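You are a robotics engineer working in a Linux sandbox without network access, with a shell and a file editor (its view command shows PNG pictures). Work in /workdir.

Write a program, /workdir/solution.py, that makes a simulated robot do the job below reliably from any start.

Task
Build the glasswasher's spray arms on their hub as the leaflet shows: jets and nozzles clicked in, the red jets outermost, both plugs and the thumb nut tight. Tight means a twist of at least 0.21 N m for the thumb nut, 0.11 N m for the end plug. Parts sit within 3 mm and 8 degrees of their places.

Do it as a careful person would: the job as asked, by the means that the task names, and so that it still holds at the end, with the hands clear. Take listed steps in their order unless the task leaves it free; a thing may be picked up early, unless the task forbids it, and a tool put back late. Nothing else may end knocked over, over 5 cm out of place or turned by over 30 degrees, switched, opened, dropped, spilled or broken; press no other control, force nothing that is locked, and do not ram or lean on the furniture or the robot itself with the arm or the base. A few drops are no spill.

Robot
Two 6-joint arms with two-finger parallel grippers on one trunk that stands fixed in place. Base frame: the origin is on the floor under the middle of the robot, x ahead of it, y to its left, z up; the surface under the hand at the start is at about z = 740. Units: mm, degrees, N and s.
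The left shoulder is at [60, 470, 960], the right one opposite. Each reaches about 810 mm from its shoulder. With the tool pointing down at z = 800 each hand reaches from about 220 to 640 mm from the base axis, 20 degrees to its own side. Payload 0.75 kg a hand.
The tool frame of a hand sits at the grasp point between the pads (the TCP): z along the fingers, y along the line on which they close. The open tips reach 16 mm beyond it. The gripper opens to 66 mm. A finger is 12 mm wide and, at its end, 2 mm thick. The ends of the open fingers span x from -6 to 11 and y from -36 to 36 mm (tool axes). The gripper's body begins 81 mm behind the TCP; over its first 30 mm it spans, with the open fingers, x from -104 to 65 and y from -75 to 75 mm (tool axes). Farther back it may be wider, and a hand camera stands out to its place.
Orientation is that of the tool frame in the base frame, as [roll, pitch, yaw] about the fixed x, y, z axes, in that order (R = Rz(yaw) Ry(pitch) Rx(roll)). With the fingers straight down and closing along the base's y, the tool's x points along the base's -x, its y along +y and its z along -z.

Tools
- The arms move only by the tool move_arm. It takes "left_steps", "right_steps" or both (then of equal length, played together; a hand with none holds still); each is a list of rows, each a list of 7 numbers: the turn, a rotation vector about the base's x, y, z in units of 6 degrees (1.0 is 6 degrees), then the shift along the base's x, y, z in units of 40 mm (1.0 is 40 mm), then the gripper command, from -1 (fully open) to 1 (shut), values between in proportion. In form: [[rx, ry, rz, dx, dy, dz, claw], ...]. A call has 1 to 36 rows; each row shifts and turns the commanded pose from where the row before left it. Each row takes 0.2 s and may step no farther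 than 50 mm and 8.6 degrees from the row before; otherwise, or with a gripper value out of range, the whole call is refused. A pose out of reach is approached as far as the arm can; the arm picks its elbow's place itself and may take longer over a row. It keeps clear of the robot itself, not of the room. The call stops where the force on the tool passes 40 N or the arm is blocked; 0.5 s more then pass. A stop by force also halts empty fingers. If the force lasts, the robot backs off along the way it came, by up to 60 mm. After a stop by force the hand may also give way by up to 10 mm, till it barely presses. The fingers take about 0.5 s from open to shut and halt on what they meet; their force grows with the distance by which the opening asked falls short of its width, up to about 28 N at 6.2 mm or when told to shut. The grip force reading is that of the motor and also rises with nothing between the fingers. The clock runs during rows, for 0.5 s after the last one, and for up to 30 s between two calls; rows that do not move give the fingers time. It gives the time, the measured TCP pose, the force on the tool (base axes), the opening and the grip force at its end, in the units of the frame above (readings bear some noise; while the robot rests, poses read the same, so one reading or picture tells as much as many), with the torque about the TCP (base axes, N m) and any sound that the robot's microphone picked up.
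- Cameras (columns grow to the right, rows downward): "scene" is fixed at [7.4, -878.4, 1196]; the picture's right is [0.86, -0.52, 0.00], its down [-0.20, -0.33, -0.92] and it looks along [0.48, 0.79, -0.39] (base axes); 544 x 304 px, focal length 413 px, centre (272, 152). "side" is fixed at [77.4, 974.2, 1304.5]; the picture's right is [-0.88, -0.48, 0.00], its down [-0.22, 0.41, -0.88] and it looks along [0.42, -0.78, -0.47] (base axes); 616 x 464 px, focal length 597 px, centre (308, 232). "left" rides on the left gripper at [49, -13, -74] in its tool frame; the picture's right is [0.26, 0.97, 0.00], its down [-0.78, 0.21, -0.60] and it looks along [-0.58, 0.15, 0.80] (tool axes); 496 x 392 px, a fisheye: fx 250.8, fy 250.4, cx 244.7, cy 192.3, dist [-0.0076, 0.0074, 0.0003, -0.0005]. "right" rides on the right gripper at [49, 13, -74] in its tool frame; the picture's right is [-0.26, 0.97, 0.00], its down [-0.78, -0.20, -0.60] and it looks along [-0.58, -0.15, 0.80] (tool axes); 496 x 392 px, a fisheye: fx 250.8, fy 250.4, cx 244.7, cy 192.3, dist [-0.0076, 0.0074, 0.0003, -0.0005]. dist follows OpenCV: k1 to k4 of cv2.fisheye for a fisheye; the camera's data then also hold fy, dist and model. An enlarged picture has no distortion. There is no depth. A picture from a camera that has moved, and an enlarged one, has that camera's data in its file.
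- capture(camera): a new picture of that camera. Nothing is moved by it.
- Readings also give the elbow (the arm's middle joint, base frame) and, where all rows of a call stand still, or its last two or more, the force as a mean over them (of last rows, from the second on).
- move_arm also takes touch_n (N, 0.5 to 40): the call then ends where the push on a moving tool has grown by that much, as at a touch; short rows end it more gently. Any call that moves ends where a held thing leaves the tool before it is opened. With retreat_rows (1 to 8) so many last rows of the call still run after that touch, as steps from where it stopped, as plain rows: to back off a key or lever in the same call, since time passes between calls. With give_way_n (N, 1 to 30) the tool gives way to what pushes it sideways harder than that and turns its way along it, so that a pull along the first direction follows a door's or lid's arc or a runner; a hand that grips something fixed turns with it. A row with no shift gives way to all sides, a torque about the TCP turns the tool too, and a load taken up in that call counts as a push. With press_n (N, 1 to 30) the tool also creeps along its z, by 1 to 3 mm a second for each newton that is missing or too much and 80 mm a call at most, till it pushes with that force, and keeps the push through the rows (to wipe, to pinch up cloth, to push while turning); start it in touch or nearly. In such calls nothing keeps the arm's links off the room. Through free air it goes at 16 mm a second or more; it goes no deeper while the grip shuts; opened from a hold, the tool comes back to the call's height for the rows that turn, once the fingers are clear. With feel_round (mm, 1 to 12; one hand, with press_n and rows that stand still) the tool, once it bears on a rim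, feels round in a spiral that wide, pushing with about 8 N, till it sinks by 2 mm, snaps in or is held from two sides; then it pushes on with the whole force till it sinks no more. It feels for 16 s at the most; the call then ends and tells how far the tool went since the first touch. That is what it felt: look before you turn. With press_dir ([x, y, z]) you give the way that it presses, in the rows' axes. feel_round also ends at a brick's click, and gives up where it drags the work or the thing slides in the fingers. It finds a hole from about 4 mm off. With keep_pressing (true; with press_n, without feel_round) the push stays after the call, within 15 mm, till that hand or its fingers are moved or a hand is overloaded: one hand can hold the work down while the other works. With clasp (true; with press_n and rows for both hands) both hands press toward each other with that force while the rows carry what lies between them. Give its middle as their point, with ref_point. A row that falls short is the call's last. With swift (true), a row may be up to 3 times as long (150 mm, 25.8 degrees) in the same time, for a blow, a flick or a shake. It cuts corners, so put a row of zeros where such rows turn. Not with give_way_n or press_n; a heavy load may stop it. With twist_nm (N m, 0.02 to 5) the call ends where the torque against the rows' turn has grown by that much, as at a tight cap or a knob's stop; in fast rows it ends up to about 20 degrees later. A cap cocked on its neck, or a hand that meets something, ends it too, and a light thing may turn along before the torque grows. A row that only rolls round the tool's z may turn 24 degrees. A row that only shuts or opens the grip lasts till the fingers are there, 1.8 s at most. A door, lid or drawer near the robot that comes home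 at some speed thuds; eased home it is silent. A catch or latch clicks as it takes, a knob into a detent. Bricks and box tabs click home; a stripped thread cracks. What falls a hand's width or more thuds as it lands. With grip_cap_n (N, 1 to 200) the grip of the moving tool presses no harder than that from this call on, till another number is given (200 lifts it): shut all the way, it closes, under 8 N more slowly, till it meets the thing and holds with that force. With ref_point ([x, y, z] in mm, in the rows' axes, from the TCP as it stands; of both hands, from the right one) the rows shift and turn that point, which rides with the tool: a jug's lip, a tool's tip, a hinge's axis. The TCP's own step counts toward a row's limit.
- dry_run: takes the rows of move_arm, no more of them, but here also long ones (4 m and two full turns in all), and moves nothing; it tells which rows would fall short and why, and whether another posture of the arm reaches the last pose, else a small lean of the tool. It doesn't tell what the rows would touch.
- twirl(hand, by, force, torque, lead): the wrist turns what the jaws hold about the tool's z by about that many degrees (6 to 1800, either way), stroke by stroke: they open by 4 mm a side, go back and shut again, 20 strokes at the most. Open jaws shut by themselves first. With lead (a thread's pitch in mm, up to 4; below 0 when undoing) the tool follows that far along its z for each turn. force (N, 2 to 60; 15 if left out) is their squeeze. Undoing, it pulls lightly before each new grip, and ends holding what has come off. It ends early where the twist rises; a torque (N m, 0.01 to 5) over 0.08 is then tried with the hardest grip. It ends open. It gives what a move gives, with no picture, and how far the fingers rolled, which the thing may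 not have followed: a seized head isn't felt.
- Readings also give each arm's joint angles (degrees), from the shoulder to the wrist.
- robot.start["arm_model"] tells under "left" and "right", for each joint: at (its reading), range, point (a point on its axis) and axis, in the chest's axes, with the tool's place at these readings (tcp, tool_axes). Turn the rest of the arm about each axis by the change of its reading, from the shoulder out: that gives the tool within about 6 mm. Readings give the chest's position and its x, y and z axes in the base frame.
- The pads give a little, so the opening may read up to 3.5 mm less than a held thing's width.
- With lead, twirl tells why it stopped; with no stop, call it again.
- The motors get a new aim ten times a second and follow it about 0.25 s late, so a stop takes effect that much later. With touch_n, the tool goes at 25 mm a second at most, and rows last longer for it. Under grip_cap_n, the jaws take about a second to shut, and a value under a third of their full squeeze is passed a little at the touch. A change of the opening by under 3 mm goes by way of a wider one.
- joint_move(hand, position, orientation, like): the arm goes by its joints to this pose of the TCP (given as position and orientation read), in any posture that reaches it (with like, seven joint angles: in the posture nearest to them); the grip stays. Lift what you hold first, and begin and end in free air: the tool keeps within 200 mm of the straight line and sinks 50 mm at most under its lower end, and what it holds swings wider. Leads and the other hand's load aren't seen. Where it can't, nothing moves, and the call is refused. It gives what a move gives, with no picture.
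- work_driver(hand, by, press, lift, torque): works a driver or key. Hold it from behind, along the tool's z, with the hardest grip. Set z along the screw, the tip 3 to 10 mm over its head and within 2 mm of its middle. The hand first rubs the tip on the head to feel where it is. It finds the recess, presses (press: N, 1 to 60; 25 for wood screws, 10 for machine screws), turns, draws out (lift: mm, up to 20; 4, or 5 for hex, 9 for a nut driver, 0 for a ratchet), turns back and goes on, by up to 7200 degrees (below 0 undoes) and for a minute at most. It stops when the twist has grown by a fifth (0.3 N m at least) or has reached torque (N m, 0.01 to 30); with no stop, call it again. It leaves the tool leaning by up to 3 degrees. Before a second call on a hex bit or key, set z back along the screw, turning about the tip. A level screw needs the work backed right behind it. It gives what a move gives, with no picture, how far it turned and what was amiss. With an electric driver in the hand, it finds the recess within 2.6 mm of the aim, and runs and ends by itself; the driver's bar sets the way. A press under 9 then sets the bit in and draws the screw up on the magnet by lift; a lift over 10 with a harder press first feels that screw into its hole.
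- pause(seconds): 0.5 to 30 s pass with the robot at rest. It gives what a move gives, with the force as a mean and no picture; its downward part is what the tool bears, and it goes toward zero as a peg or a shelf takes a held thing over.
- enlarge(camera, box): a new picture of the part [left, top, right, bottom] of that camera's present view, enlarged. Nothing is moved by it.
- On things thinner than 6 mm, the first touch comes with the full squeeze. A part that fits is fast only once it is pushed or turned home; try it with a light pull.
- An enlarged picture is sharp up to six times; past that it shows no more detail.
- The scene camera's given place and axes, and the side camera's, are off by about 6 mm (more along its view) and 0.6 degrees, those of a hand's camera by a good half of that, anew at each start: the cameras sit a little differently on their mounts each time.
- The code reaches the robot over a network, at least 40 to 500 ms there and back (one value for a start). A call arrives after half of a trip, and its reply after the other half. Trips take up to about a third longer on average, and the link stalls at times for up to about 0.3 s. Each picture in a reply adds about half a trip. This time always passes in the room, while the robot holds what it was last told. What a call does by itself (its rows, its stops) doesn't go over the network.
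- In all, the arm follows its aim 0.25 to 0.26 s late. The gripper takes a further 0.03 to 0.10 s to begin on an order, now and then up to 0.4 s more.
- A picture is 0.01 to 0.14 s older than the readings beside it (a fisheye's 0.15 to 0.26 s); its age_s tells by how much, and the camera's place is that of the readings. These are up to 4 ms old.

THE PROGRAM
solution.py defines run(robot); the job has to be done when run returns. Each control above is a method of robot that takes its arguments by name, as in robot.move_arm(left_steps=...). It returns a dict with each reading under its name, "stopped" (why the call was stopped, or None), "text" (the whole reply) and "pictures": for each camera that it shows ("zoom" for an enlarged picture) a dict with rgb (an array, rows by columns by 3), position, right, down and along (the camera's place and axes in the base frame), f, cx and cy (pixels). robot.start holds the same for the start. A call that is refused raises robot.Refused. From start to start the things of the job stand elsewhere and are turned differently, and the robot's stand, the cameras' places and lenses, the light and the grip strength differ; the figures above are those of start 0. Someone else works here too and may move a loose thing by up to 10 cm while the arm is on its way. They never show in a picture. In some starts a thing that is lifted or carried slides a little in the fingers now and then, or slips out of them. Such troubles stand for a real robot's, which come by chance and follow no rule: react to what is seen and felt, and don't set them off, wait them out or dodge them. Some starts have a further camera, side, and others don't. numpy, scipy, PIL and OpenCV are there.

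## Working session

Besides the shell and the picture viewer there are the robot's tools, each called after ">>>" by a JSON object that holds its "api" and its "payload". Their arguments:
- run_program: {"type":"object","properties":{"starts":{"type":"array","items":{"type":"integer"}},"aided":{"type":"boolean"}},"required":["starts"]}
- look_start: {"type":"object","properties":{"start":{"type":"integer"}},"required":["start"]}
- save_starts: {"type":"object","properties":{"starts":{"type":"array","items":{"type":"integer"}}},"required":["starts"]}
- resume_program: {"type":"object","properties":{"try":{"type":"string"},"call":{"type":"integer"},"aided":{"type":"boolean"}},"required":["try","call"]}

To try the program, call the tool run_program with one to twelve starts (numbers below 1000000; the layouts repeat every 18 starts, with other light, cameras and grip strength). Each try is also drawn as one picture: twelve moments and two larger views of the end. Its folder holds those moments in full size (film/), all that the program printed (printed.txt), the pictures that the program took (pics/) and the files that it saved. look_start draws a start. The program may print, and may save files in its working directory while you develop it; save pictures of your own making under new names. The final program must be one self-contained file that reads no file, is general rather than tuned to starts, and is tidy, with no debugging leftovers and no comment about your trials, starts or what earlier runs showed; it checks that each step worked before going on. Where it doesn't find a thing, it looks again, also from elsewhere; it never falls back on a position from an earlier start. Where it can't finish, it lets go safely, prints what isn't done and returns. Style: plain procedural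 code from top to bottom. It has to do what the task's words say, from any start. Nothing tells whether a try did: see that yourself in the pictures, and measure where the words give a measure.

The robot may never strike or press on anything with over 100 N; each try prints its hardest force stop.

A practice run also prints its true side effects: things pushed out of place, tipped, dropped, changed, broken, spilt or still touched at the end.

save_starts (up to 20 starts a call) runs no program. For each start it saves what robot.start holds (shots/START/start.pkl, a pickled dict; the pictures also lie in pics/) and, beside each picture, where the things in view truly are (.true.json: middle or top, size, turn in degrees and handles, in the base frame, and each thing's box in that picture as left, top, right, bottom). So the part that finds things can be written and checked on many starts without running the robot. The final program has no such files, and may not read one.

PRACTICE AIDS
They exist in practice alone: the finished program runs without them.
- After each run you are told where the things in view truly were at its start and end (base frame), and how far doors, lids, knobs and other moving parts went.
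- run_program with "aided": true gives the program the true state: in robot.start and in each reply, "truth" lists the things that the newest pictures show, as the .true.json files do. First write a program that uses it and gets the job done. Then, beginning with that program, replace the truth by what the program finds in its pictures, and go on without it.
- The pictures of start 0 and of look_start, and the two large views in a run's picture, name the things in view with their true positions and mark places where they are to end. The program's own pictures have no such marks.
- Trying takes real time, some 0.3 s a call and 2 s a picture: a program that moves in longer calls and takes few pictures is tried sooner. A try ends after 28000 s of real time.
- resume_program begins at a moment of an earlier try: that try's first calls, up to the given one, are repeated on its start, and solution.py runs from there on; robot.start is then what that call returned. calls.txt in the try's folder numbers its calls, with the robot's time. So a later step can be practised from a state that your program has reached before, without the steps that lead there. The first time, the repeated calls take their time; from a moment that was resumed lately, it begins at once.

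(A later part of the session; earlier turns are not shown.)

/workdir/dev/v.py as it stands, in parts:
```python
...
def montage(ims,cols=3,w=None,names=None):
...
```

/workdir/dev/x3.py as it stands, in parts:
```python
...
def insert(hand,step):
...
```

View /workdir/runs/040_start102/film.png

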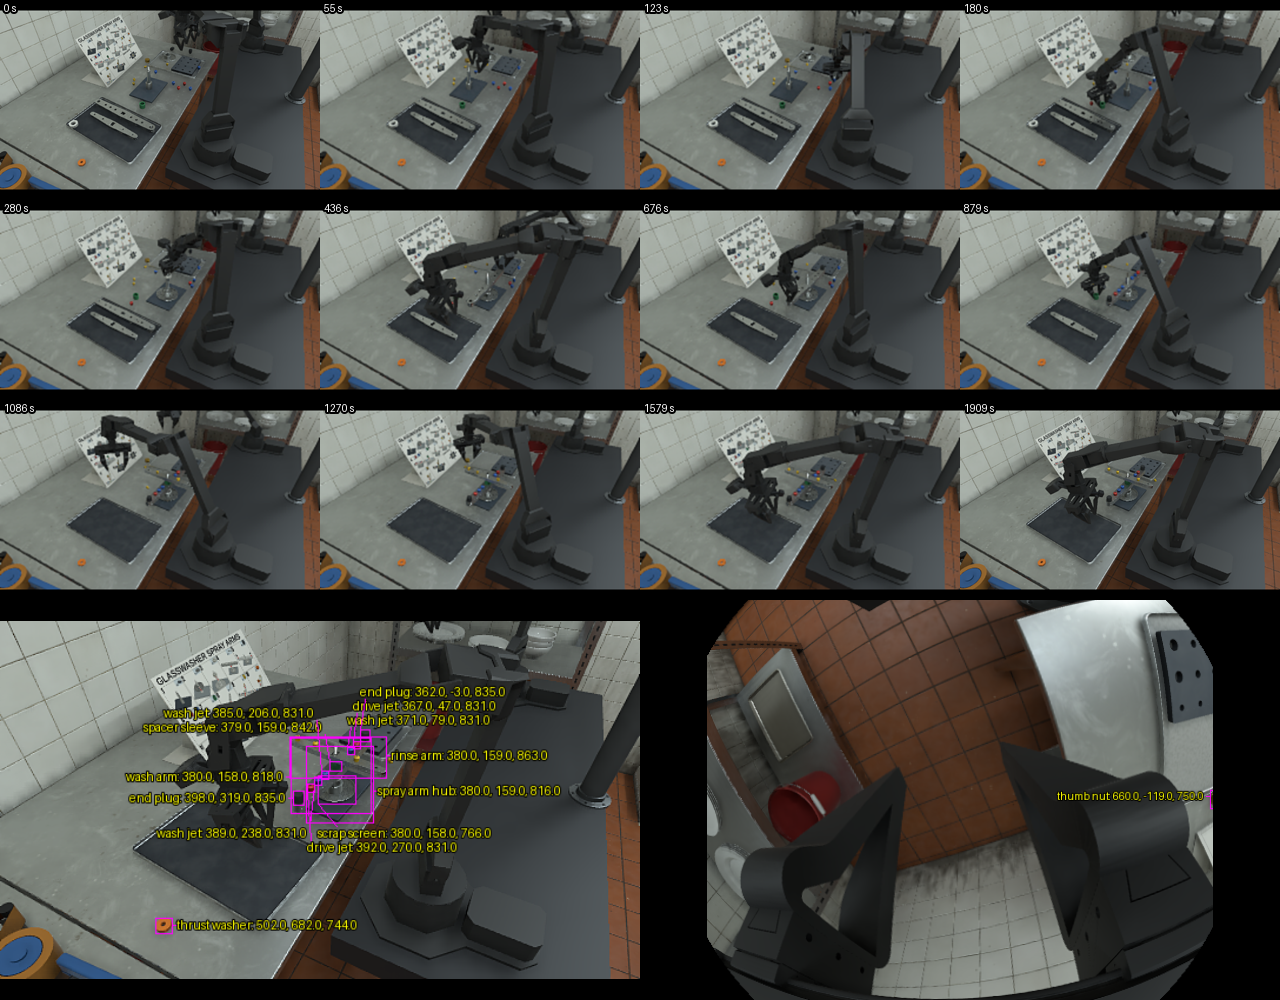

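```bash
cd /workdir && cat > dev/pz.py <<'E'
# pz.py RUN first last [cols] [scale] [step]: montage of the zoom pictures of a clean run (indices from the end allowed)
import sys,glob,json,cv2,numpy as np
sys.path.insert(0,'/workdir/dev'); from v import montage
F=sorted(glob.glob(f'/workdir/runs/{sys.argv[1]}/pics/*_zoom.png'),key=lambda f:int(f.split('/')[-1].split('_')[0]))
a,b=int(sys.argv[2]),int(sys.argv[3]); F=F[a:b or None:int(sys.argv[6]) if len(sys.argv)>6 else 1]
sc=float(sys.argv[5]) if len(sys.argv)>5 else .4
I=[cv2.resize(cv2.imread(f),None,fx=sc,fy=sc,interpolation=cv2.INTER_AREA) for f in F]
cv2.imwrite('/workdir/dev/o.png',montage(I,int(sys.argv[4]) if len(sys.argv)>4 else 8,names=[f.split('/')[-1].split('_')[0] for f in F]))
print(I[0].shape,len(I))
E
python3 dev/pz.py 040_start102 -48 0 8 .36
```

```text
(179, 179, 3) 48
```

View /workdir/dev/o.png

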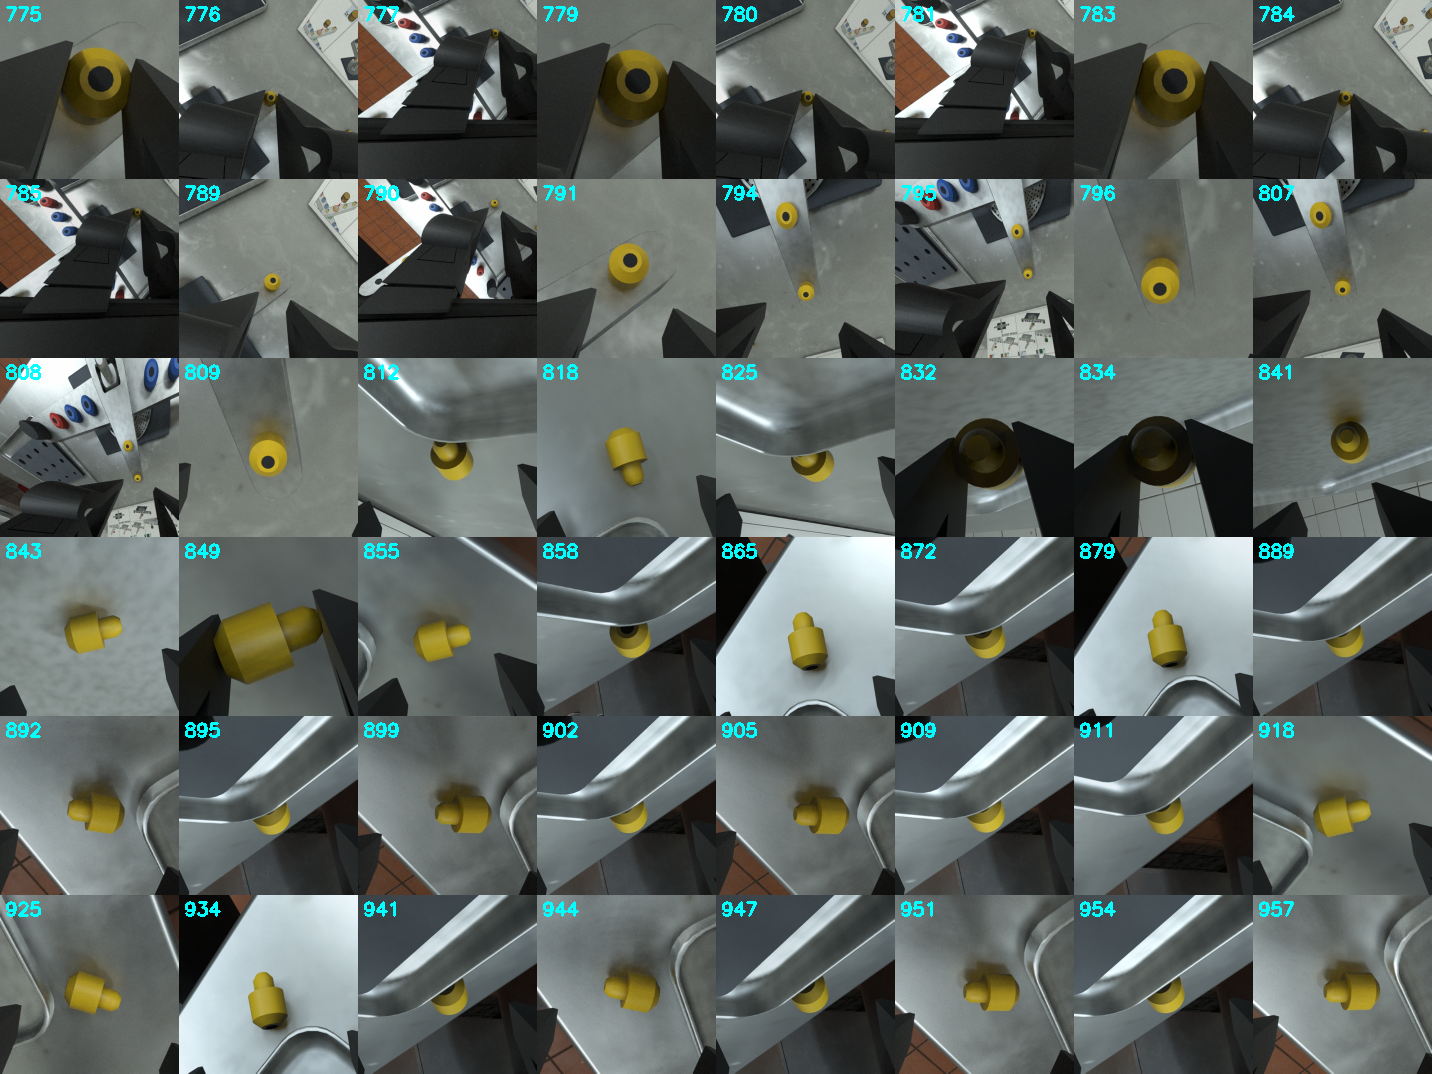

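```bash
cd /workdir && python3 dev/pz.py 040_start108 -56 0 8 .3 && cp dev/o.png dev/o1.png && python3 dev/pz.py 040_start109 -40 0 8 .3
```

```text
(149, 149, 3) 56
(149, 149, 3) 40
```

View /workdir/dev/o1.png

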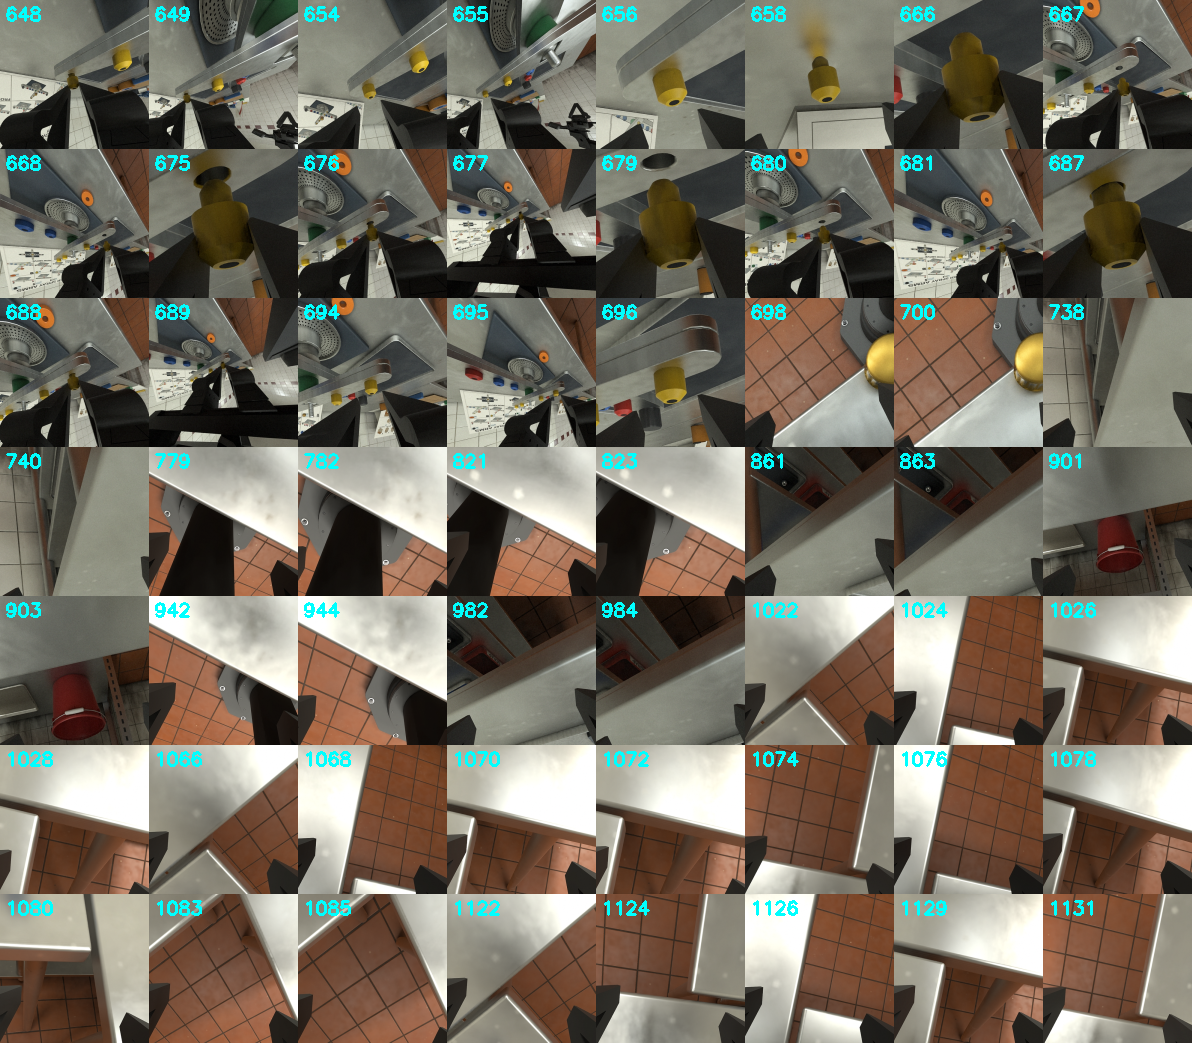

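View /workdir/dev/o.png

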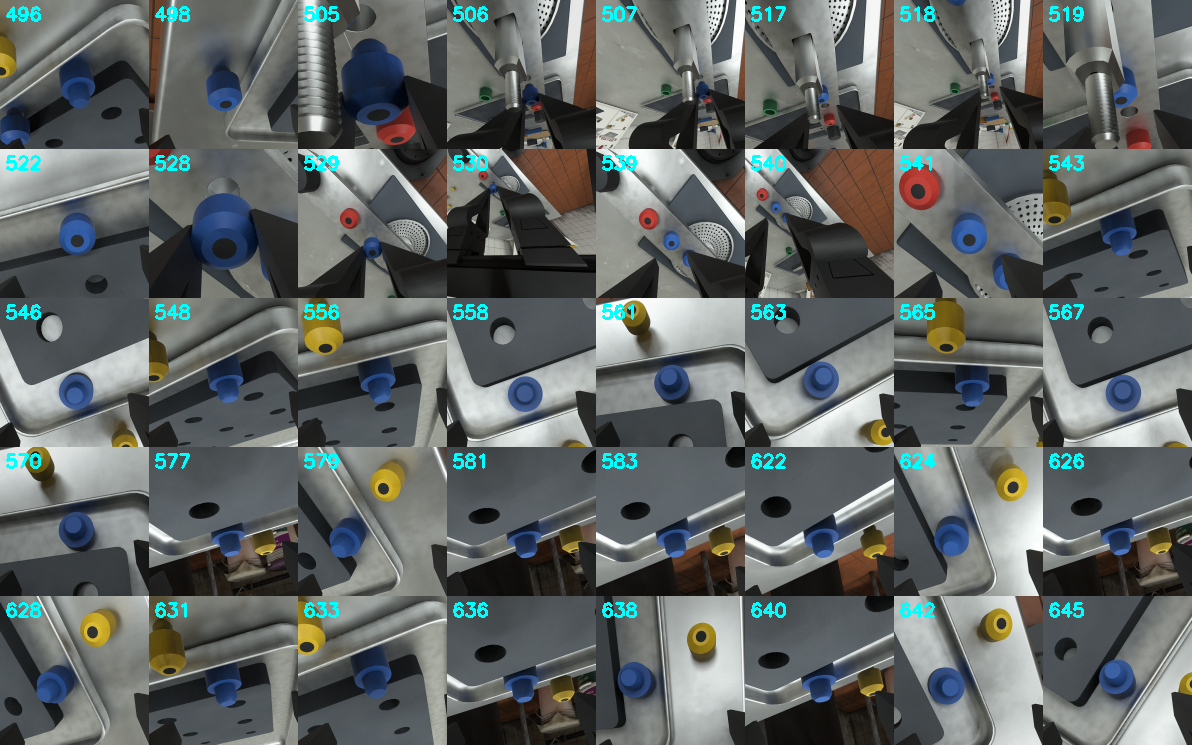

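```bash
cd /workdir && cat dev/src/e_find.py dev/src/c_fit.py
```

```text
# ---------------------------------------------------------------- finding things from above

CELL, MAP_CORNER, MAP_SIZE = 2.0, np.array([210.0, -900.0]), (320, 900)


def map_points(height):
    cells = grid(np.arange(MAP_SIZE[0]), np.arange(MAP_SIZE[1]))
    return np.c_[MAP_CORNER + CELL * cells, np.full(len(cells), height)].reshape(MAP_SIZE + (3,))


def balance_colours(views):
    """Takes the colour of the steel table in each camera as its grey."""
    points = grid(np.arange(320, 740, 10), np.arange(-450, 450, 10), [TABLE])
    for hand in world.hands:
        seen = [(view, project(view, points)) for view in views if view.hand is hand]
        colours = np.vstack([sample(view.rgb, pixels)[sample(usable(view), pixels) == 255] for view, pixels in seen])
        low, high = np.percentile(colours[:, 1], [45, 70])
        hand.grey = np.median(colours[(colours[:, 1] >= low) & (colours[:, 1] <= high)], 0).astype(np.float32)


def colour_share(hand, rgb, hue):
    """How much each pixel has of a part's colour, from 0 to 1."""
    tone, depth, light = cv2.split(cv2.cvtColor(rgb.astype(np.float32) / hand.grey, cv2.COLOR_RGB2HSV))
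    if hue == "black":
        return np.clip((0.75 - light) / 0.4, 0, 1) * np.clip((0.45 - depth) / 0.15, 0, 1)
    off = np.abs((tone - hue + 180) % 360 - 180) / (1 if hue < 90 else 2.5)
    return np.clip((13 - off) / 6, 0, 1) * np.clip((depth - 0.27) / 0.2, 0, 1) * np.clip((light - 0.1) / 0.15, 0, 1)


def clear_of_work(view):
    """The usable part of a picture without the small parts up on the work, which would seem to lie on the table."""
    mask = usable(view).copy()
    for seat in map(seat_of, range(WASH_ARM, min(len(world.fitted) + 1, len(STEPS)))):
        line = middle_of(seat) - view.place
        if seat.shape.small and unit(line) @ view.axes[:, 2] > 0.3:
            radius = 1.2 * view.lens.focal[0] * (np.hypot(seat.shape.spread, seat.shape.middle) + 6) / norm(line)
            cv2.circle(mask, tuple(project(view, middle_of(seat)).round().astype(int).tolist()), int(radius), 0, -1)
    return mask


def top_view(views, height, hues=()):
    """The mean edges and colours of the views, as they fall on a level plane."""
    points, total = map_points(height)[::4, ::4], np.full(MAP_SIZE, 0.05, np.float32)
    sums = {key: np.zeros(MAP_SIZE, np.complex64 if key == "edges" else np.float32) for key in ("edges",) + tuple(hues)}
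    for view in views:
        line = points - view.place
        coarse = np.dstack([project(view, points), (250 / norm(line)) ** 2 * np.abs(unit(line)[..., 2]) ** 2
                            * (line @ view.axes[:, 2] > 0)]).astype(np.float32)
        fine = cv2.warpAffine(coarse, np.array([[4.0, 0, 0], [0, 4, 0]]), MAP_SIZE[::-1], borderMode=cv2.BORDER_REPLICATE)
        pixels = np.ascontiguousarray(fine[..., :2])
        clear = cv2.remap(clear_of_work(view), pixels, None, cv2.INTER_NEAREST)
        weight = fine[..., 2] * (cv2.erode(clear, np.ones((3, 3))) > 0)
        rgb = cv2.remap(cv2.GaussianBlur(view.rgb, (0, 0), 0.6), pixels, None, cv2.INTER_LINEAR)
        field = edge_field(brightness(rgb), 0.025)
        sums["edges"] += weight * (-field[..., 0] + 1j * field[..., 1])
        for hue in hues:
            sums[hue] += weight * colour_share(view.hand, rgb, hue)
        total += weight
    return {key: value / total for key, value in sums.items()}


def peaks(score, apart, count):
    """Values and cells of the highest peaks that lie so many mm apart."""
    score, found = score.copy(), []
    for _ in range(count):
        row, column = np.unravel_index(score.argmax(), score.shape)
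        found.append((float(score[row, column]), (row, column)))
        cv2.circle(score, (int(column), int(row)), int(apart / CELL), -9, -1)
    return found


def top_edges(kind):
    """The edges of a shape's top face; of the screen, those of its rim."""
    edges = SHAPES[kind].solids[0].edges
    level = 8.3 if kind == "scrap screen" else edges[:, 2].max()
    return edges[(np.abs(edges[:, 2] - level) < 0.1) & (edges[:, 0] < 200)]


def match_outline(kind, edges, height, yaws, barred):
    """The score and pose of the best match of a shape whose top edges lie on the plane of the edge map."""
    outline = top_edges(kind)
    spectrum = fft2(cv2.GaussianBlur(edges.real, (0, 0), 0.8) + 1j * cv2.GaussianBlur(edges.imag, (0, 0), 0.8))
    best = (-np.inf,)
    for yaw in yaws:
        cells, tangents = outline[:, :3] @ about(2, yaw).T / CELL, outline[:, 3:] @ about(2, yaw).T
        pattern = np.zeros(MAP_SIZE, np.complex64)
        np.add.at(pattern, tuple(cells[:, :2].round().astype(int).T), -(tangents[:, 0] + 1j * tangents[:, 1]) ** 2)
        best = max(best, peaks(ifft2(spectrum * fft2(pattern).conj()).real / len(outline) - barred, 0, 1)[0] + (yaw,))
    score, cell, yaw = best
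    return score, new_thing(kind, np.r_[MAP_CORNER + CELL * np.array(cell), height - outline[0, 2]], about(2, yaw))


def best_views(views, point, count):
    """The views that show a point free of the fingers and from nearest."""
    around = point + grid([-25, 0, 25], [-25, 0, 25], [0])
    worth = [np.mean(sample(usable(view), project(view, around)) == 255) ** 2 / norm(point - view.place)
             * (unit(point - view.place) @ view.axes[:, 2] > 0.5) for view in views]
    return [views[i] for i in np.argsort(worth)[::-1][:count]]


def covered(things, margin):
    """The cells of the map that lie within a margin of the things."""
    points, mask = map_points(0), np.zeros(MAP_SIZE, bool)
    for thing in things:
        near = norm(points[..., :2] - thing.place[:2]) < thing.shape.reach + margin + 20
        mask[near] |= plan_distance(thing, points[near]) < margin
    return mask


def find_leaflet(points):
    """The leaning board that holds most of the features behind the parts."""
    points, best = points[(points[:, 0] > 650) & (points[:, 0] < 1000) & (points[:, 2] > TABLE + 15)], (0,)
    for yaw in np.arange(-30, 30, 0.5):
        axes = about(2, yaw) @ about(1, -60)
        counts, limits = np.histogram(points @ axes[:, 2], np.arange(-700, 100, 4))
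        best = max(best, (counts.max(), yaw, limits[counts.argmax()] + 2))
    axes = about(2, best[1]) @ about(1, -60)
    across = np.percentile((points @ axes[:, 1])[np.abs(points @ axes[:, 2] - best[2]) < 4], [1, 99]).mean()
    foot = axes @ [0, across, best[2]]
    return new_thing("leaflet", foot + axes[:, 0] * ((TABLE - foot[2]) / axes[2, 0] + 150), axes)


def find_outline(kind, maps, heights, yaws, barred, views, trays):
    """The best match of a flat-topped thing outside the barred cells, fitted to the views."""
    score, thing = max((match_outline(kind, maps[height]["edges"], height, yaws, barred) for height in heights),
                       key=lambda match: match[0])
    log("outline", kind, score, thing.place)  #DBG
    if kind != "table":
        thing.place[2] = floor_height(thing.place, trays)
        thing = fit(thing, best_views(views, middle_of(thing), 4), [2, 2, 1, 0, 0, 1], tries=150)
    return thing if score > 0.27 else None


def match_propped(kind, views, near):
    """Matches, best first, of a large part that leans on something near a point or lies level on top of it."""
    outline, levels, cell_size = top_edges(kind), np.arange(746, 926, 6), np.array([CELL, CELL, 6])
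    outline = outline[::len(outline) // 120 + 1]
    rows, columns = ((near[:2] - MAP_CORNER) / CELL).astype(int)[:, None] + np.arange(-190, 190)
    origin = np.r_[MAP_CORNER + CELL * np.array([rows[0], columns[0]]), levels[0]]
    maps = [top_view(views, level)["edges"].take(rows, 0, mode="clip").take(columns, 1, mode="clip") for level in levels]
    windows = sliding_window_view(gaussian_filter(maps, (0, 1.1, 1.1)), (180, 180), (1, 2))[..., ::2, ::2]
    quarters, matches = np.eye(4)[2 * (outline[:, 0] > 0) + (outline[:, 1] > 0)].T, []
    for yaw, pitch, roll, rise in np.vstack([grid(np.arange(0, 360, 3), np.arange(4, 50, 4), [-25, 0, 25], [0]),
                                             grid(np.arange(0, 180, 3), [0], [0], np.arange(12, 130, 6))]):
        axes = about(2, yaw) @ about(1, pitch) @ about(0, roll)
        corner = np.r_[origin[:2] + 100 * CELL, TABLE + rise + SHAPES[kind].spread * np.sin(np.radians(pitch))]
        row, column, layer = ((corner - origin + outline[:, :3] @ axes.T) / cell_size).round().astype(int).T
        weights = -(outline[:, 3:] @ (axes[0] - 1j * axes[1])) ** 2 * quarters / quarters.sum(1)[:, None]
        scores = np.tensordot(weights.astype(np.complex64), windows[layer.clip(0, len(levels) - 1), row, column], 1).real
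        score, cell = peaks(np.sort(scores, 0)[:2].mean(0), 0, 1)[0]
        matches.append((score - 0.06 * (pitch == 0), new_thing(kind, corner + 2 * CELL * np.r_[cell, 0], axes)))
    return [pose for _, pose in sorted(matches, key=lambda match: -match[0])]


def find_propped(kind, views, near):
    """The best fit of a large part that has fallen on something near a point; None if none fits well."""
    poses = []
    for pose in match_propped(kind, views, near):
        if len(poses) < 30 and all(norm(pose.place - other.place) > 20 or abs(pose.axes[:, 0] @ other.axes[:, 0]) < 0.98
                                   and not pose.shape.round for other in poses):
            poses.append(pose)
    spread, work = [4, 4, 5, 12, 3, 0] if SHAPES[kind].round else [4, 4, 5, 12, 3, 3], [world.hub, *world.fitted.values()]
    best = max((fit(pose, best_views(views, middle_of(pose), 5), spread, pose.axes, work) for pose in poses),
               key=lambda pose: pose.support * (pose.count > 200))
    log("propped", kind, middle_of(best), Rotation.from_matrix(best.axes).as_euler("ZYX", degrees=True), best.support, best.count, [norm(pose.place - best.place) < 20 for pose in poses].index(True) if any(norm(pose.place - best.place) < 20 for pose in poses) else -1)  #DBG
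    return best if best.support > 0.5 else None


def colour_spots(kind, colours, barred, count):
    """Patches of a part's colour and size, as upright parts."""
    shape = SHAPES[kind]
    distance = norm(grid(np.arange(-20, 21), np.arange(-20, 21))).reshape(41, 41) * CELL - shape.spread
    inner, outer = distance < 0, (distance > 5) & (distance < 12)
    score = cv2.filter2D(colours[shape.hue], -1, inner / inner.sum() - outer / outer.sum()) - barred
    spots = peaks(score, 2 * shape.spread - 2, count + 1)
    log("spots", kind, np.array([value for value, _ in spots]) * 10, [MAP_CORNER + CELL * np.array(cell) for _, cell in spots[-2:]])  #DBG
    places = [MAP_CORNER + CELL * np.array(cell) for value, cell in spots[:count] if value > 0.15]
    return [new_thing(kind, np.r_[place, floor_height(place, world.trays + [world.hub])]) for place in places]


def top_views(views):
    hues = {shape.hue for shape in SHAPES.values()} - {None}
    return {height: top_view(views, height, hues if height == 757 else ()) for height in (740, 751, 757, 763, 770)}


def find_fixtures(views, maps):
    """Notes the table, the trays and the rack, and returns the hub; None if one of them isn't seen."""
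    trays, square, nowhere = [], np.arange(-15, 15.1, 1), np.zeros(MAP_SIZE, bool)
    table = find_outline("table", maps, [740], square / 3, nowhere, views, trays)
    for kind in ("mat tray", "steel tray", "rack"):
        trays.append(find_outline(kind, maps, [751], square, ~covered(trays[-1:], 0) if kind == "rack" else nowhere, views, trays))
        if not (table and trays[-1]):
            return None
    world.table, world.trays = table, trays
    yaws, barred = np.arange(0, 180, 2), covered(trays, 30)
    if world.hub:
        yaws = bearing(world.hub.axes[:, 0]) + np.arange(-44, 45, 2)
        barred |= norm((map_points(0) - world.hub.place)[..., :2]) > 130
    return find_outline("hub", maps, [751], yaws, barred, views, trays)


def find_parts(views, maps, wanted):
    """The loose parts on the table, as many of each kind as the list names."""
    parts, off_table = [], ~covered([world.table], 12) | (distance_to(world.leaflet, map_points(757)) < 0)
    off_table |= covered([handle_of(world.hub)], 8)
    for kind in ("wash arm", "rinse arm", "scrap screen", "thumb nut", "spacer sleeve", "thrust washer", "red jet",
                 "blue jet", "nozzle", "bearing ring", "end plug"):
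        if kind not in wanted:
            continue
        doubted = sum(0.15 * covered([spot], 6) for spot in world.missed if spot.kind == kind and not is_aloft(spot))
        shape, barred = SHAPES[kind], (off_table | covered(parts, 5)) + doubted * SHAPES[kind].small
        if shape.hue is None:
            heights = {"wash arm": [763, 770], "rinse arm": [757, 763], "scrap screen": [751]}.get(kind, [751, 757, 763])
            yaws = [0] if shape.round else np.arange(0, 180, 1.5)
            found = [find_outline(kind, maps, heights, yaws, barred, views, world.trays)]
            log("   support", found[0] and found[0].support)  #DBG
            if not (shape.small or found[0] and found[0].support > 0.55) and kind in world.last_held:
                found.append(find_propped(kind, views, world.last_held[kind]))
            parts += sorted(filter(None, found), key=lambda part: part.support)[-1:]
        else:
            unlikely = 0.3 * (covered(world.trays[:1] + [world.hub], 3) | ~covered([world.table], -4)) * (shape.hue == "black")
            parts += colour_spots(kind, maps[757], barred + unlikely, wanted.count(kind))
    return parts


# ---------------------------------------------------------------- solids

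def circle(radius, x=0.0, y=0.0, count=32):
    return [x, y] + radius * heading(np.arange(count) * 360 / count)[:, :2]


def rectangle(length, width, corner=0.01):
    arcs = [heading(np.linspace(start, start + 90, 5))[:, :2] * corner
            + np.sign(heading(start + 45)[:2]) * [length / 2 - corner, width / 2 - corner] for start in range(0, 360, 90)]
    return np.vstack(arcs)


def edge_of(outline, height, step):
    """Evenly spaced points and their tangents along a closed outline at a height."""
    loop = np.vstack([outline, outline[:1]])
    lengths = np.r_[0, np.cumsum(norm(np.diff(loop, axis=0)) + 1e-9)]
    count = max(20, int(lengths[-1] / step))
    at = (np.arange(count) + 0.5) * lengths[-1] / count
    points = np.c_[along(loop, lengths, at), np.full(count, height)]
    ahead = along(loop, lengths, at + 0.45 * min(2, at[0])) - along(loop, lengths, at - 0.45 * min(2, at[0]))
    return np.hstack([points, unit(np.c_[ahead, np.zeros(count)])])


def section(outlines, cell):
    """A raster of the area inside the first outline and outside the others."""
    corner = outlines[0].min(0) - 2 * cell
    raster = np.zeros(((outlines[0].max(0) - corner) / cell + 3).astype(int)[::-1], np.uint8)
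    cv2.fillPoly(raster, [np.round((outline - corner) / cell * 16).astype(np.int32) for outline in outlines], 1, shift=4)
    return Record(raster=cv2.erode(raster, np.ones((3, 3))), corner=corner, cell=cell)


def lathe(profile, marks=(), step=2.5, smooth=()):
    """A solid of revolution from its (radius, height) outline; marks are further circles on its surface."""
    profile = np.array(profile, float)
    circles = [point for i, point in enumerate(profile) if point[0] > 0 and i not in smooth] + list(marks)
    walls = [(a, b) for a, b in zip(profile[:-1], profile[1:]) if b[1] - a[1] > 1.5 and min(a[0], b[0]) > 0]
    return Record(round=True, walls=walls, step=step, section=section([profile - [0.5, 0] * (profile[:, :1] == 0)], 0.15),
                  edges=np.vstack([edge_of(circle(radius, count=96), height, step) for radius, height in circles]))


def veil(profile):
    """A solid of revolution that shows no edges and only hides things, under a sheet too thin for that."""
    return Record(round=True, walls=[], section=section([profile], 0.15), edges=np.zeros((0, 6)))


def prism(outline, low, high, holes=(), step=4.0, foot=True):
    """An upright solid with holes that open at its top."""
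    edges = [edge_of(outline, high, step)] + [edge_of(hole, high, step / 2) for hole in holes]
    return Record(round=False, walls=[], low=low, high=high, section=section([outline], 0.3),
                  edges=np.vstack(edges + [edge_of(outline, low, 2 * step)] * foot))


def inside(solid, points):
    flat = np.stack([norm(points[..., :2]), points[..., 2]], -1) if solid.round else points[..., :2]
    cut = solid.section
    cells = np.clip(np.round((flat - cut.corner) / cut.cell).astype(int), 0, np.array(cut.raster.shape[::-1]) - 1)
    filled = cut.raster[cells[..., 1], cells[..., 0]] > 0
    return filled if solid.round else filled & (points[..., 2] > solid.low + 0.1) & (points[..., 2] < solid.high - 0.1)


def outline_seen_from(solid, eye):
    """The solid's edges, and the lines along which its round walls turn away from the eye."""
    edges = [solid.edges]
    for (r0, z0), (r1, z1) in solid.walls:
        cosine = (r0 + (r1 - r0) / (z1 - z0) * (eye[2] - z0)) / (norm(eye[:2]) + 1e-9)
        share = np.linspace(0, 1, int((z1 - z0) / solid.step * 2) + 3)[1:-1, None]
        for side in (-1, 1) if abs(cosine) < 1 else ():
            out = heading(bearing(eye) + side * np.degrees(np.arccos(cosine)))
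            foot, line = r0 * out + z0 * UP, (r1 - r0) * out + (z1 - z0) * UP
            edges.append(np.hstack([foot + share * line, 0 * share + unit(line)]))
    return np.vstack(edges)


def hidden(points, eye, things):
    """Which points lie behind one of the things, as seen from the eye."""
    strides = np.r_[0.6, 1.2, 2, 3, 4.5, 6, 8, 10, 12.5, 15:40:3, 42:270:6]
    line = points[:, None] + strides[:, None] * unit(eye - points)[:, None]
    covered = np.zeros(len(points), bool)
    for thing in things:
        near = norm(line - thing.place) < thing.shape.reach
        local, filled = (line[near] - thing.place) @ thing.axes, np.zeros(near.shape, bool)
        filled[near] = np.any([inside(solid, local) for solid in thing.shape.solids], 0)
        covered |= filled.any(1)
    return covered


def sample(image, pixels):
    """Image values between pixels, for an array of pixels of any shape."""
    flat = pixels.reshape(-1, 2).astype(np.float32)
    padded = np.resize(flat, (len(flat) // 1000 + 1, 1000, 2))
    values = cv2.remap(image, padded, None, cv2.INTER_LINEAR, borderMode=cv2.BORDER_CONSTANT)
    return values.reshape((-1,) + image.shape[2:])[:len(flat)].reshape(pixels.shape[:-1] + image.shape[2:])


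def visible_edges(thing, view, things):
    """Edge points of the thing that none of the things hides, their pixels and the edges' normals in the picture."""
    eye = (view.place - thing.place) @ thing.axes
    edges = np.vstack([outline_seen_from(solid, eye) for solid in thing.shape.solids])
    points, tangents = thing.place + edges[:, :3] @ thing.axes.T, edges[:, 3:] @ thing.axes.T
    pixels = project(view, points)
    shown = (sample(usable(view), pixels) == 255) & ((points - view.place) @ view.axes[:, 2] > 20)
    shown[shown] = ~hidden(points[shown], view.place, things)
    ahead = unit(project(view, points[shown] + 0.1 * tangents[shown]) - pixels[shown])
    return points[shown], pixels[shown], ahead[:, ::-1] * [1, -1]


# ---------------------------------------------------------------- fitting shapes to pictures

def brightness(rgb):
    """Colours on a scale on which a change of light is about a shift."""
    return np.log(rgb.astype(np.float32) + 25)


def edge_field(image, faint):
    """Each pixel's edge strength from 0 to 1, as a vector at twice the angle of the edge's normal."""
    dx, dy = (cv2.Scharr(image, -1, *order, scale=1 / 32).reshape(image.shape[:2] + (-1,)) for order in ((1, 0), (0, 1)))
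    xx, yy, xy = (dx * dx).mean(2), (dy * dy).mean(2), (dx * dy).mean(2)
    return np.dstack([xx - yy, 2 * xy]) / (xx + yy + faint ** 2)[..., None]


def doubled(normals):
    return np.stack([normals[..., 0] ** 2 - normals[..., 1] ** 2, 2 * normals[..., 0] * normals[..., 1]], -1)


def usable(view):
    if not hasattr(view, "usable"):
        view.usable = clear_of_fingers(view, 0.9)
    return view.usable


def prepare(view):
    if not hasattr(view, "field"):
        view.smooth = cv2.GaussianBlur(brightness(view.rgb), (0, 0), 1.1 if view.lens.dist is None else 0.6)
        slope = cv2.Scharr(view.smooth, -1, 1, 0, scale=1 / 32)
        view.faint = max(0.003, 3.5 * float(np.median(np.abs(slope[usable(view) > 0])))) if usable(view).any() else 1.0
        view.field = edge_field(view.smooth, 2 * view.faint) * (usable(view) > 0)[..., None]


def moved(thing, change, frame, pivot):
    """The thing shifted along and turned about the frame's axes, by mm and degrees."""
    rotation = turn(frame @ change[3:])
    return Record(**{**vars(thing), "axes": rotation @ thing.axes,
                     "place": pivot + frame @ change[:3] + rotation @ (thing.place - pivot)})


def pixel_slopes(view, points, pixels, frame, pivot):
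    """How the pixels move with each of the six ways of moving."""
    steps = [np.broadcast_to(axis, points.shape) for axis in frame.T]
    steps += [np.cross(np.radians(axis), points - pivot) for axis in frame.T]
    return np.stack([(project(view, points + 0.05 * step) - pixels) / 0.05 for step in steps], -1)


def nearest_edges(view, pixels, normals, reach):
    """Distance along each normal to the most likely edge of the picture, and that edge's strength."""
    offsets = np.arange(-reach - 1, reach + 1.1, 0.5)
    line = pixels[:, None] + offsets[:, None] * normals[:, None]
    profile = sum(sample(view.smooth, line + side * normals[:, None, ::-1] * [1, -1]) for side in (-1.5, 0, 1.5)) / 3
    slope = np.sqrt(((profile[:, 2:] - profile[:, :-2]) ** 2).mean(2))
    before, here, after = slope[:, :-2], slope[:, 1:-1], slope[:, 2:]
    strength = here ** 2 / (here ** 2 + (1.5 * view.faint) ** 2) * ((here >= before) & (here > after))
    strength = strength * (sample(usable(view), line[:, 2:-2]) > 127)
    best = (strength * here ** 0.3 * np.exp(-(offsets[2:-2] / reach) ** 2)).argmax(1)[:, None]
    before, here, after, strength = (np.take_along_axis(a, best, 1)[:, 0] for a in (before, here, after, strength))
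    between = np.clip((before - after) / np.minimum(2 * (before - 2 * here + after), -1e-9), -0.5, 0.5)
    return offsets[2:-2][best[:, 0]] + 0.5 * between, strength


def fit(thing, views, spread, frame=np.eye(3), others=(), riders=(), tries=400):
    """The pose near the thing's, within the six spreads, whose edges lie best on those of the pictures.

    Others may hide it, riders move with it. Returns a copy of the thing; its support is the share of the
    edge points that found an edge.
    """
    spread, total = np.array(spread, float) + 1e-4, np.zeros(6)
    pivot, others, chance = thing.place + thing.shape.middle * thing.axes[:, 2], list(others), np.random.default_rng(0)
    for view in views:
        prepare(view)

    def look():
        group, seen = [moved(member, total, frame, pivot) for member in (thing, *riders)], []
        for view in views:
            points, pixels, normals = map(np.vstack, zip(*[visible_edges(member, view, group + others) for member in group]))
            if len(points) > 8:
                seen.append((view, pixels, normals, pixel_slopes(view, points, pixels, frame, pivot + frame @ total[:3])))
        return seen

    width = np.diag(spread)
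    for stage in range(7 if tries else 0):
        if stage in (0, 2, 4):
            seen, centre = look(), total.copy()
        guesses = total + np.vstack([np.zeros(6), chance.normal(size=(tries * (3 if stage == 0 else 1), 6)) @ width])
        score, count = np.zeros(len(guesses)), 1
        for view, pixels, normals, slopes in seen:
            stride = len(pixels) * len(seen) // 500 + 1
            pixels, normals, slopes = pixels[::stride], normals[::stride], slopes[::stride]
            blur = np.clip(0.2 * np.sqrt((((normals[:, None] @ slopes)[:, 0] @ width.T) ** 2).sum(1).mean()), 0.6, 6)
            field = cv2.GaussianBlur(view.field, (0, 0), blur) * max(1.0, blur / 2)
            at = pixels + np.einsum("nij,gj->gni", slopes, guesses - centre, optimize=True)
            score, count = score + np.einsum("gni,ni->g", sample(field, at), doubled(normals)), count + len(pixels)
        order = np.argsort(0.002 * ((guesses / spread) ** 2).sum(1) - score / count)
        total, elite = guesses[order[0]], guesses[order[:16]]
        width = np.linalg.cholesky((elite - total).T @ (elite - total) / 32 + 0.12 * width.T @ width).T
    support, count = 0.0, 0
    for reach in (4, 3, 2.5, 2):
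        seen = look()
        if not seen:
            break
        found = [nearest_edges(view, pixels, normals, reach) for view, pixels, normals, _ in seen]
        gaps, strength = (np.concatenate(column) for column in zip(*found))
        slopes, step = np.vstack([(normals[:, None] @ slopes)[:, 0] for *_, normals, slopes in seen]), np.zeros(6)
        for _ in range(5):
            weight = strength / (1 + ((gaps - slopes @ step) / (0.4 * reach)) ** 2) ** 2
            normal = slopes.T @ (weight[:, None] * slopes) / 4 + np.diag(spread ** -2.0)
            step = np.linalg.solve(normal, slopes.T @ (weight * gaps) / 4 - total / spread ** 2)
        total, count = total + step, len(gaps)
        support = float(np.mean(strength * np.exp(-((gaps - slopes @ step) / 1.5) ** 2)))
    result = moved(thing, total, frame, pivot)
    result.support, result.count = support, count
    debug_fit([moved(member, total, frame, pivot) for member in (thing, *riders)], views, others)  #DBG
    return result
```

```bash
cd /workdir && cat dev/src/b_calib.py; ls runs/040_start108/pics | head -16 | tr '\n' ' '; cat runs/040_start108/pics/000_left.json; echo; cat runs/040_start108/pics/$(ls runs/040_start108/pics | grep json | sed -n 6p); nproc; free -g | head -2
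```

```text
# ---------------------------------------------------------------- calibration

def feature_matches(views):
    """View numbers and camera rays of the features that two pictures share."""
    sift, found = cv2.SIFT_create(1200, contrastThreshold=0.012, enable_precise_upscale=True), []
    for view in views:
        keys, marks = sift.detectAndCompute(cv2.cvtColor(view.rgb, cv2.COLOR_RGB2GRAY), clear_of_fingers(view, 3))
        found.append((to_rays(view.lens, np.array([key.pt for key in keys])),
                      np.sqrt(marks / marks.sum(1, keepdims=True))))
    pairs, first, second = [], [], []
    for i, (rays_i, marks_i) in enumerate(found):
        for j, (rays_j, marks_j) in enumerate(found[:i]):
            likeness = marks_i @ marks_j.T
            best, rows = likeness.argmax(1), np.arange(len(likeness))
            top, mutual = likeness[rows, best], likeness.argmax(0)[best] == rows
            likeness[rows, best] = 0
            good = mutual & (1 - top < 0.62 * (1 - likeness.max(1)))
            pairs += [(i, j)] * good.sum()
            first.append(rays_i[good])
            second.append(rays_j[best[good]])
    return np.array(pairs), np.vstack(first), np.vstack(second)


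def set_calibration(values, views):
    for hand, own in zip(world.hands, values.reshape(2, 12)):
        hand.offset = own[:6]
        hand.mount = (hand.given_mount[0] + own[6:9], turn(own[9:]) @ hand.given_mount[1])
    for view in views:
        locate_view(view)


def calibrate(views):
    """Finds the joints' true zeros and the cameras' true mounts, so that the rays of shared features meet.

    Returns the points where they meet.
    """
    pairs, first, second = feature_matches(views)
    spread = np.tile([0.7, 0.7, 0.7, 2.5, 2.5, 2.5, 2.5, 2.5, 2.5, 0.3, 0.3, 0.3], 2)

    def misfit(values):
        set_calibration(values, views)
        places, axes = np.array([view.place for view in views]), np.array([view.axes for view in views])
        a, b = apply(axes[pairs[:, 0]], first), apply(axes[pairs[:, 1]], second)
        base, across = places[pairs[:, 1]] - places[pairs[:, 0]], np.cross(a, b)
        skew = (base * across).sum(1) / np.hypot(norm(np.cross(base, a)), norm(np.cross(base, b)))
        ranges = [(np.cross(base, ray) * across).sum(1) / (norm(across) ** 2 + 1e-9) for ray in (b, a)]
        ahead = (np.minimum(*ranges) > 60) & (np.maximum(*ranges) < 2500)
        return np.degrees(skew), ahead, places[pairs[:, 0]] + ranges[0][:, None] * a

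    values = np.zeros(24)
    for scale in np.r_[np.geomspace(3, 0.1, 16), [0.1] * 4]:
        skew, ahead, _ = misfit(values)
        slopes = np.stack([(misfit(values + 0.01 * step)[0] - skew) / 0.01 for step in np.eye(24)], 1)
        weight = ahead / (1 + (skew / scale) ** 2) ** 2 / (2 * scale) ** 2
        normal = slopes.T @ (weight[:, None] * slopes) + np.diag(spread ** -2.0)
        values = values - np.linalg.solve(normal, slopes.T @ (weight * skew) + values / spread ** 2)
    skew, ahead, points = misfit(values)
    agree = ahead & (np.abs(skew) < 0.15)
    log("calibration", len(skew), agree.sum(), values, np.sqrt(np.diag(np.linalg.inv(normal))) * 10)  #DBG
    DBG.cal = values  #DBG
    return points[agree]


000_left.json 000_left.png 000_right.json 000_right.png 000_scene.json 000_scene.png 000_side.json 000_side.png 005_left.json 005_left.png 006_right.json 006_right.png 008_left.json 008_left.png 009_right.json 009_right.png {"position": [214.8, 108.6, 1144.1], "right": [-0.2522, 0.9674, 0.0215], "down": [0.7841, 0.1912, 0.5905], "along": [0.5672, 0.1658, -0.8067], "f": 250.8, "cx": 244.7, "cy": 192.3, "fy": 250.4, "dist": [-0.0076, 0.0074, 0.0003, -0.0005], "model": "fisheye", "age_s": 0.195}
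{"position": [272.3, -167.8, 1074.1], "right": [-0.3404, 0.9403, -0.0035], "down": [0.7541, 0.2752, 0.5963], "along": [0.5617, 0.2003, -0.8028], "f": 250.8, "cx": 244.7, "cy": 192.3, "fy": 250.4, "dist": [-0.0076, 0.0074, 0.0003, -0.0005], "model": "fisheye", "age_s": 0.175}2
               total        used        free      shared  buff/cache   available
Mem:               3           0           2           0           0           3
```

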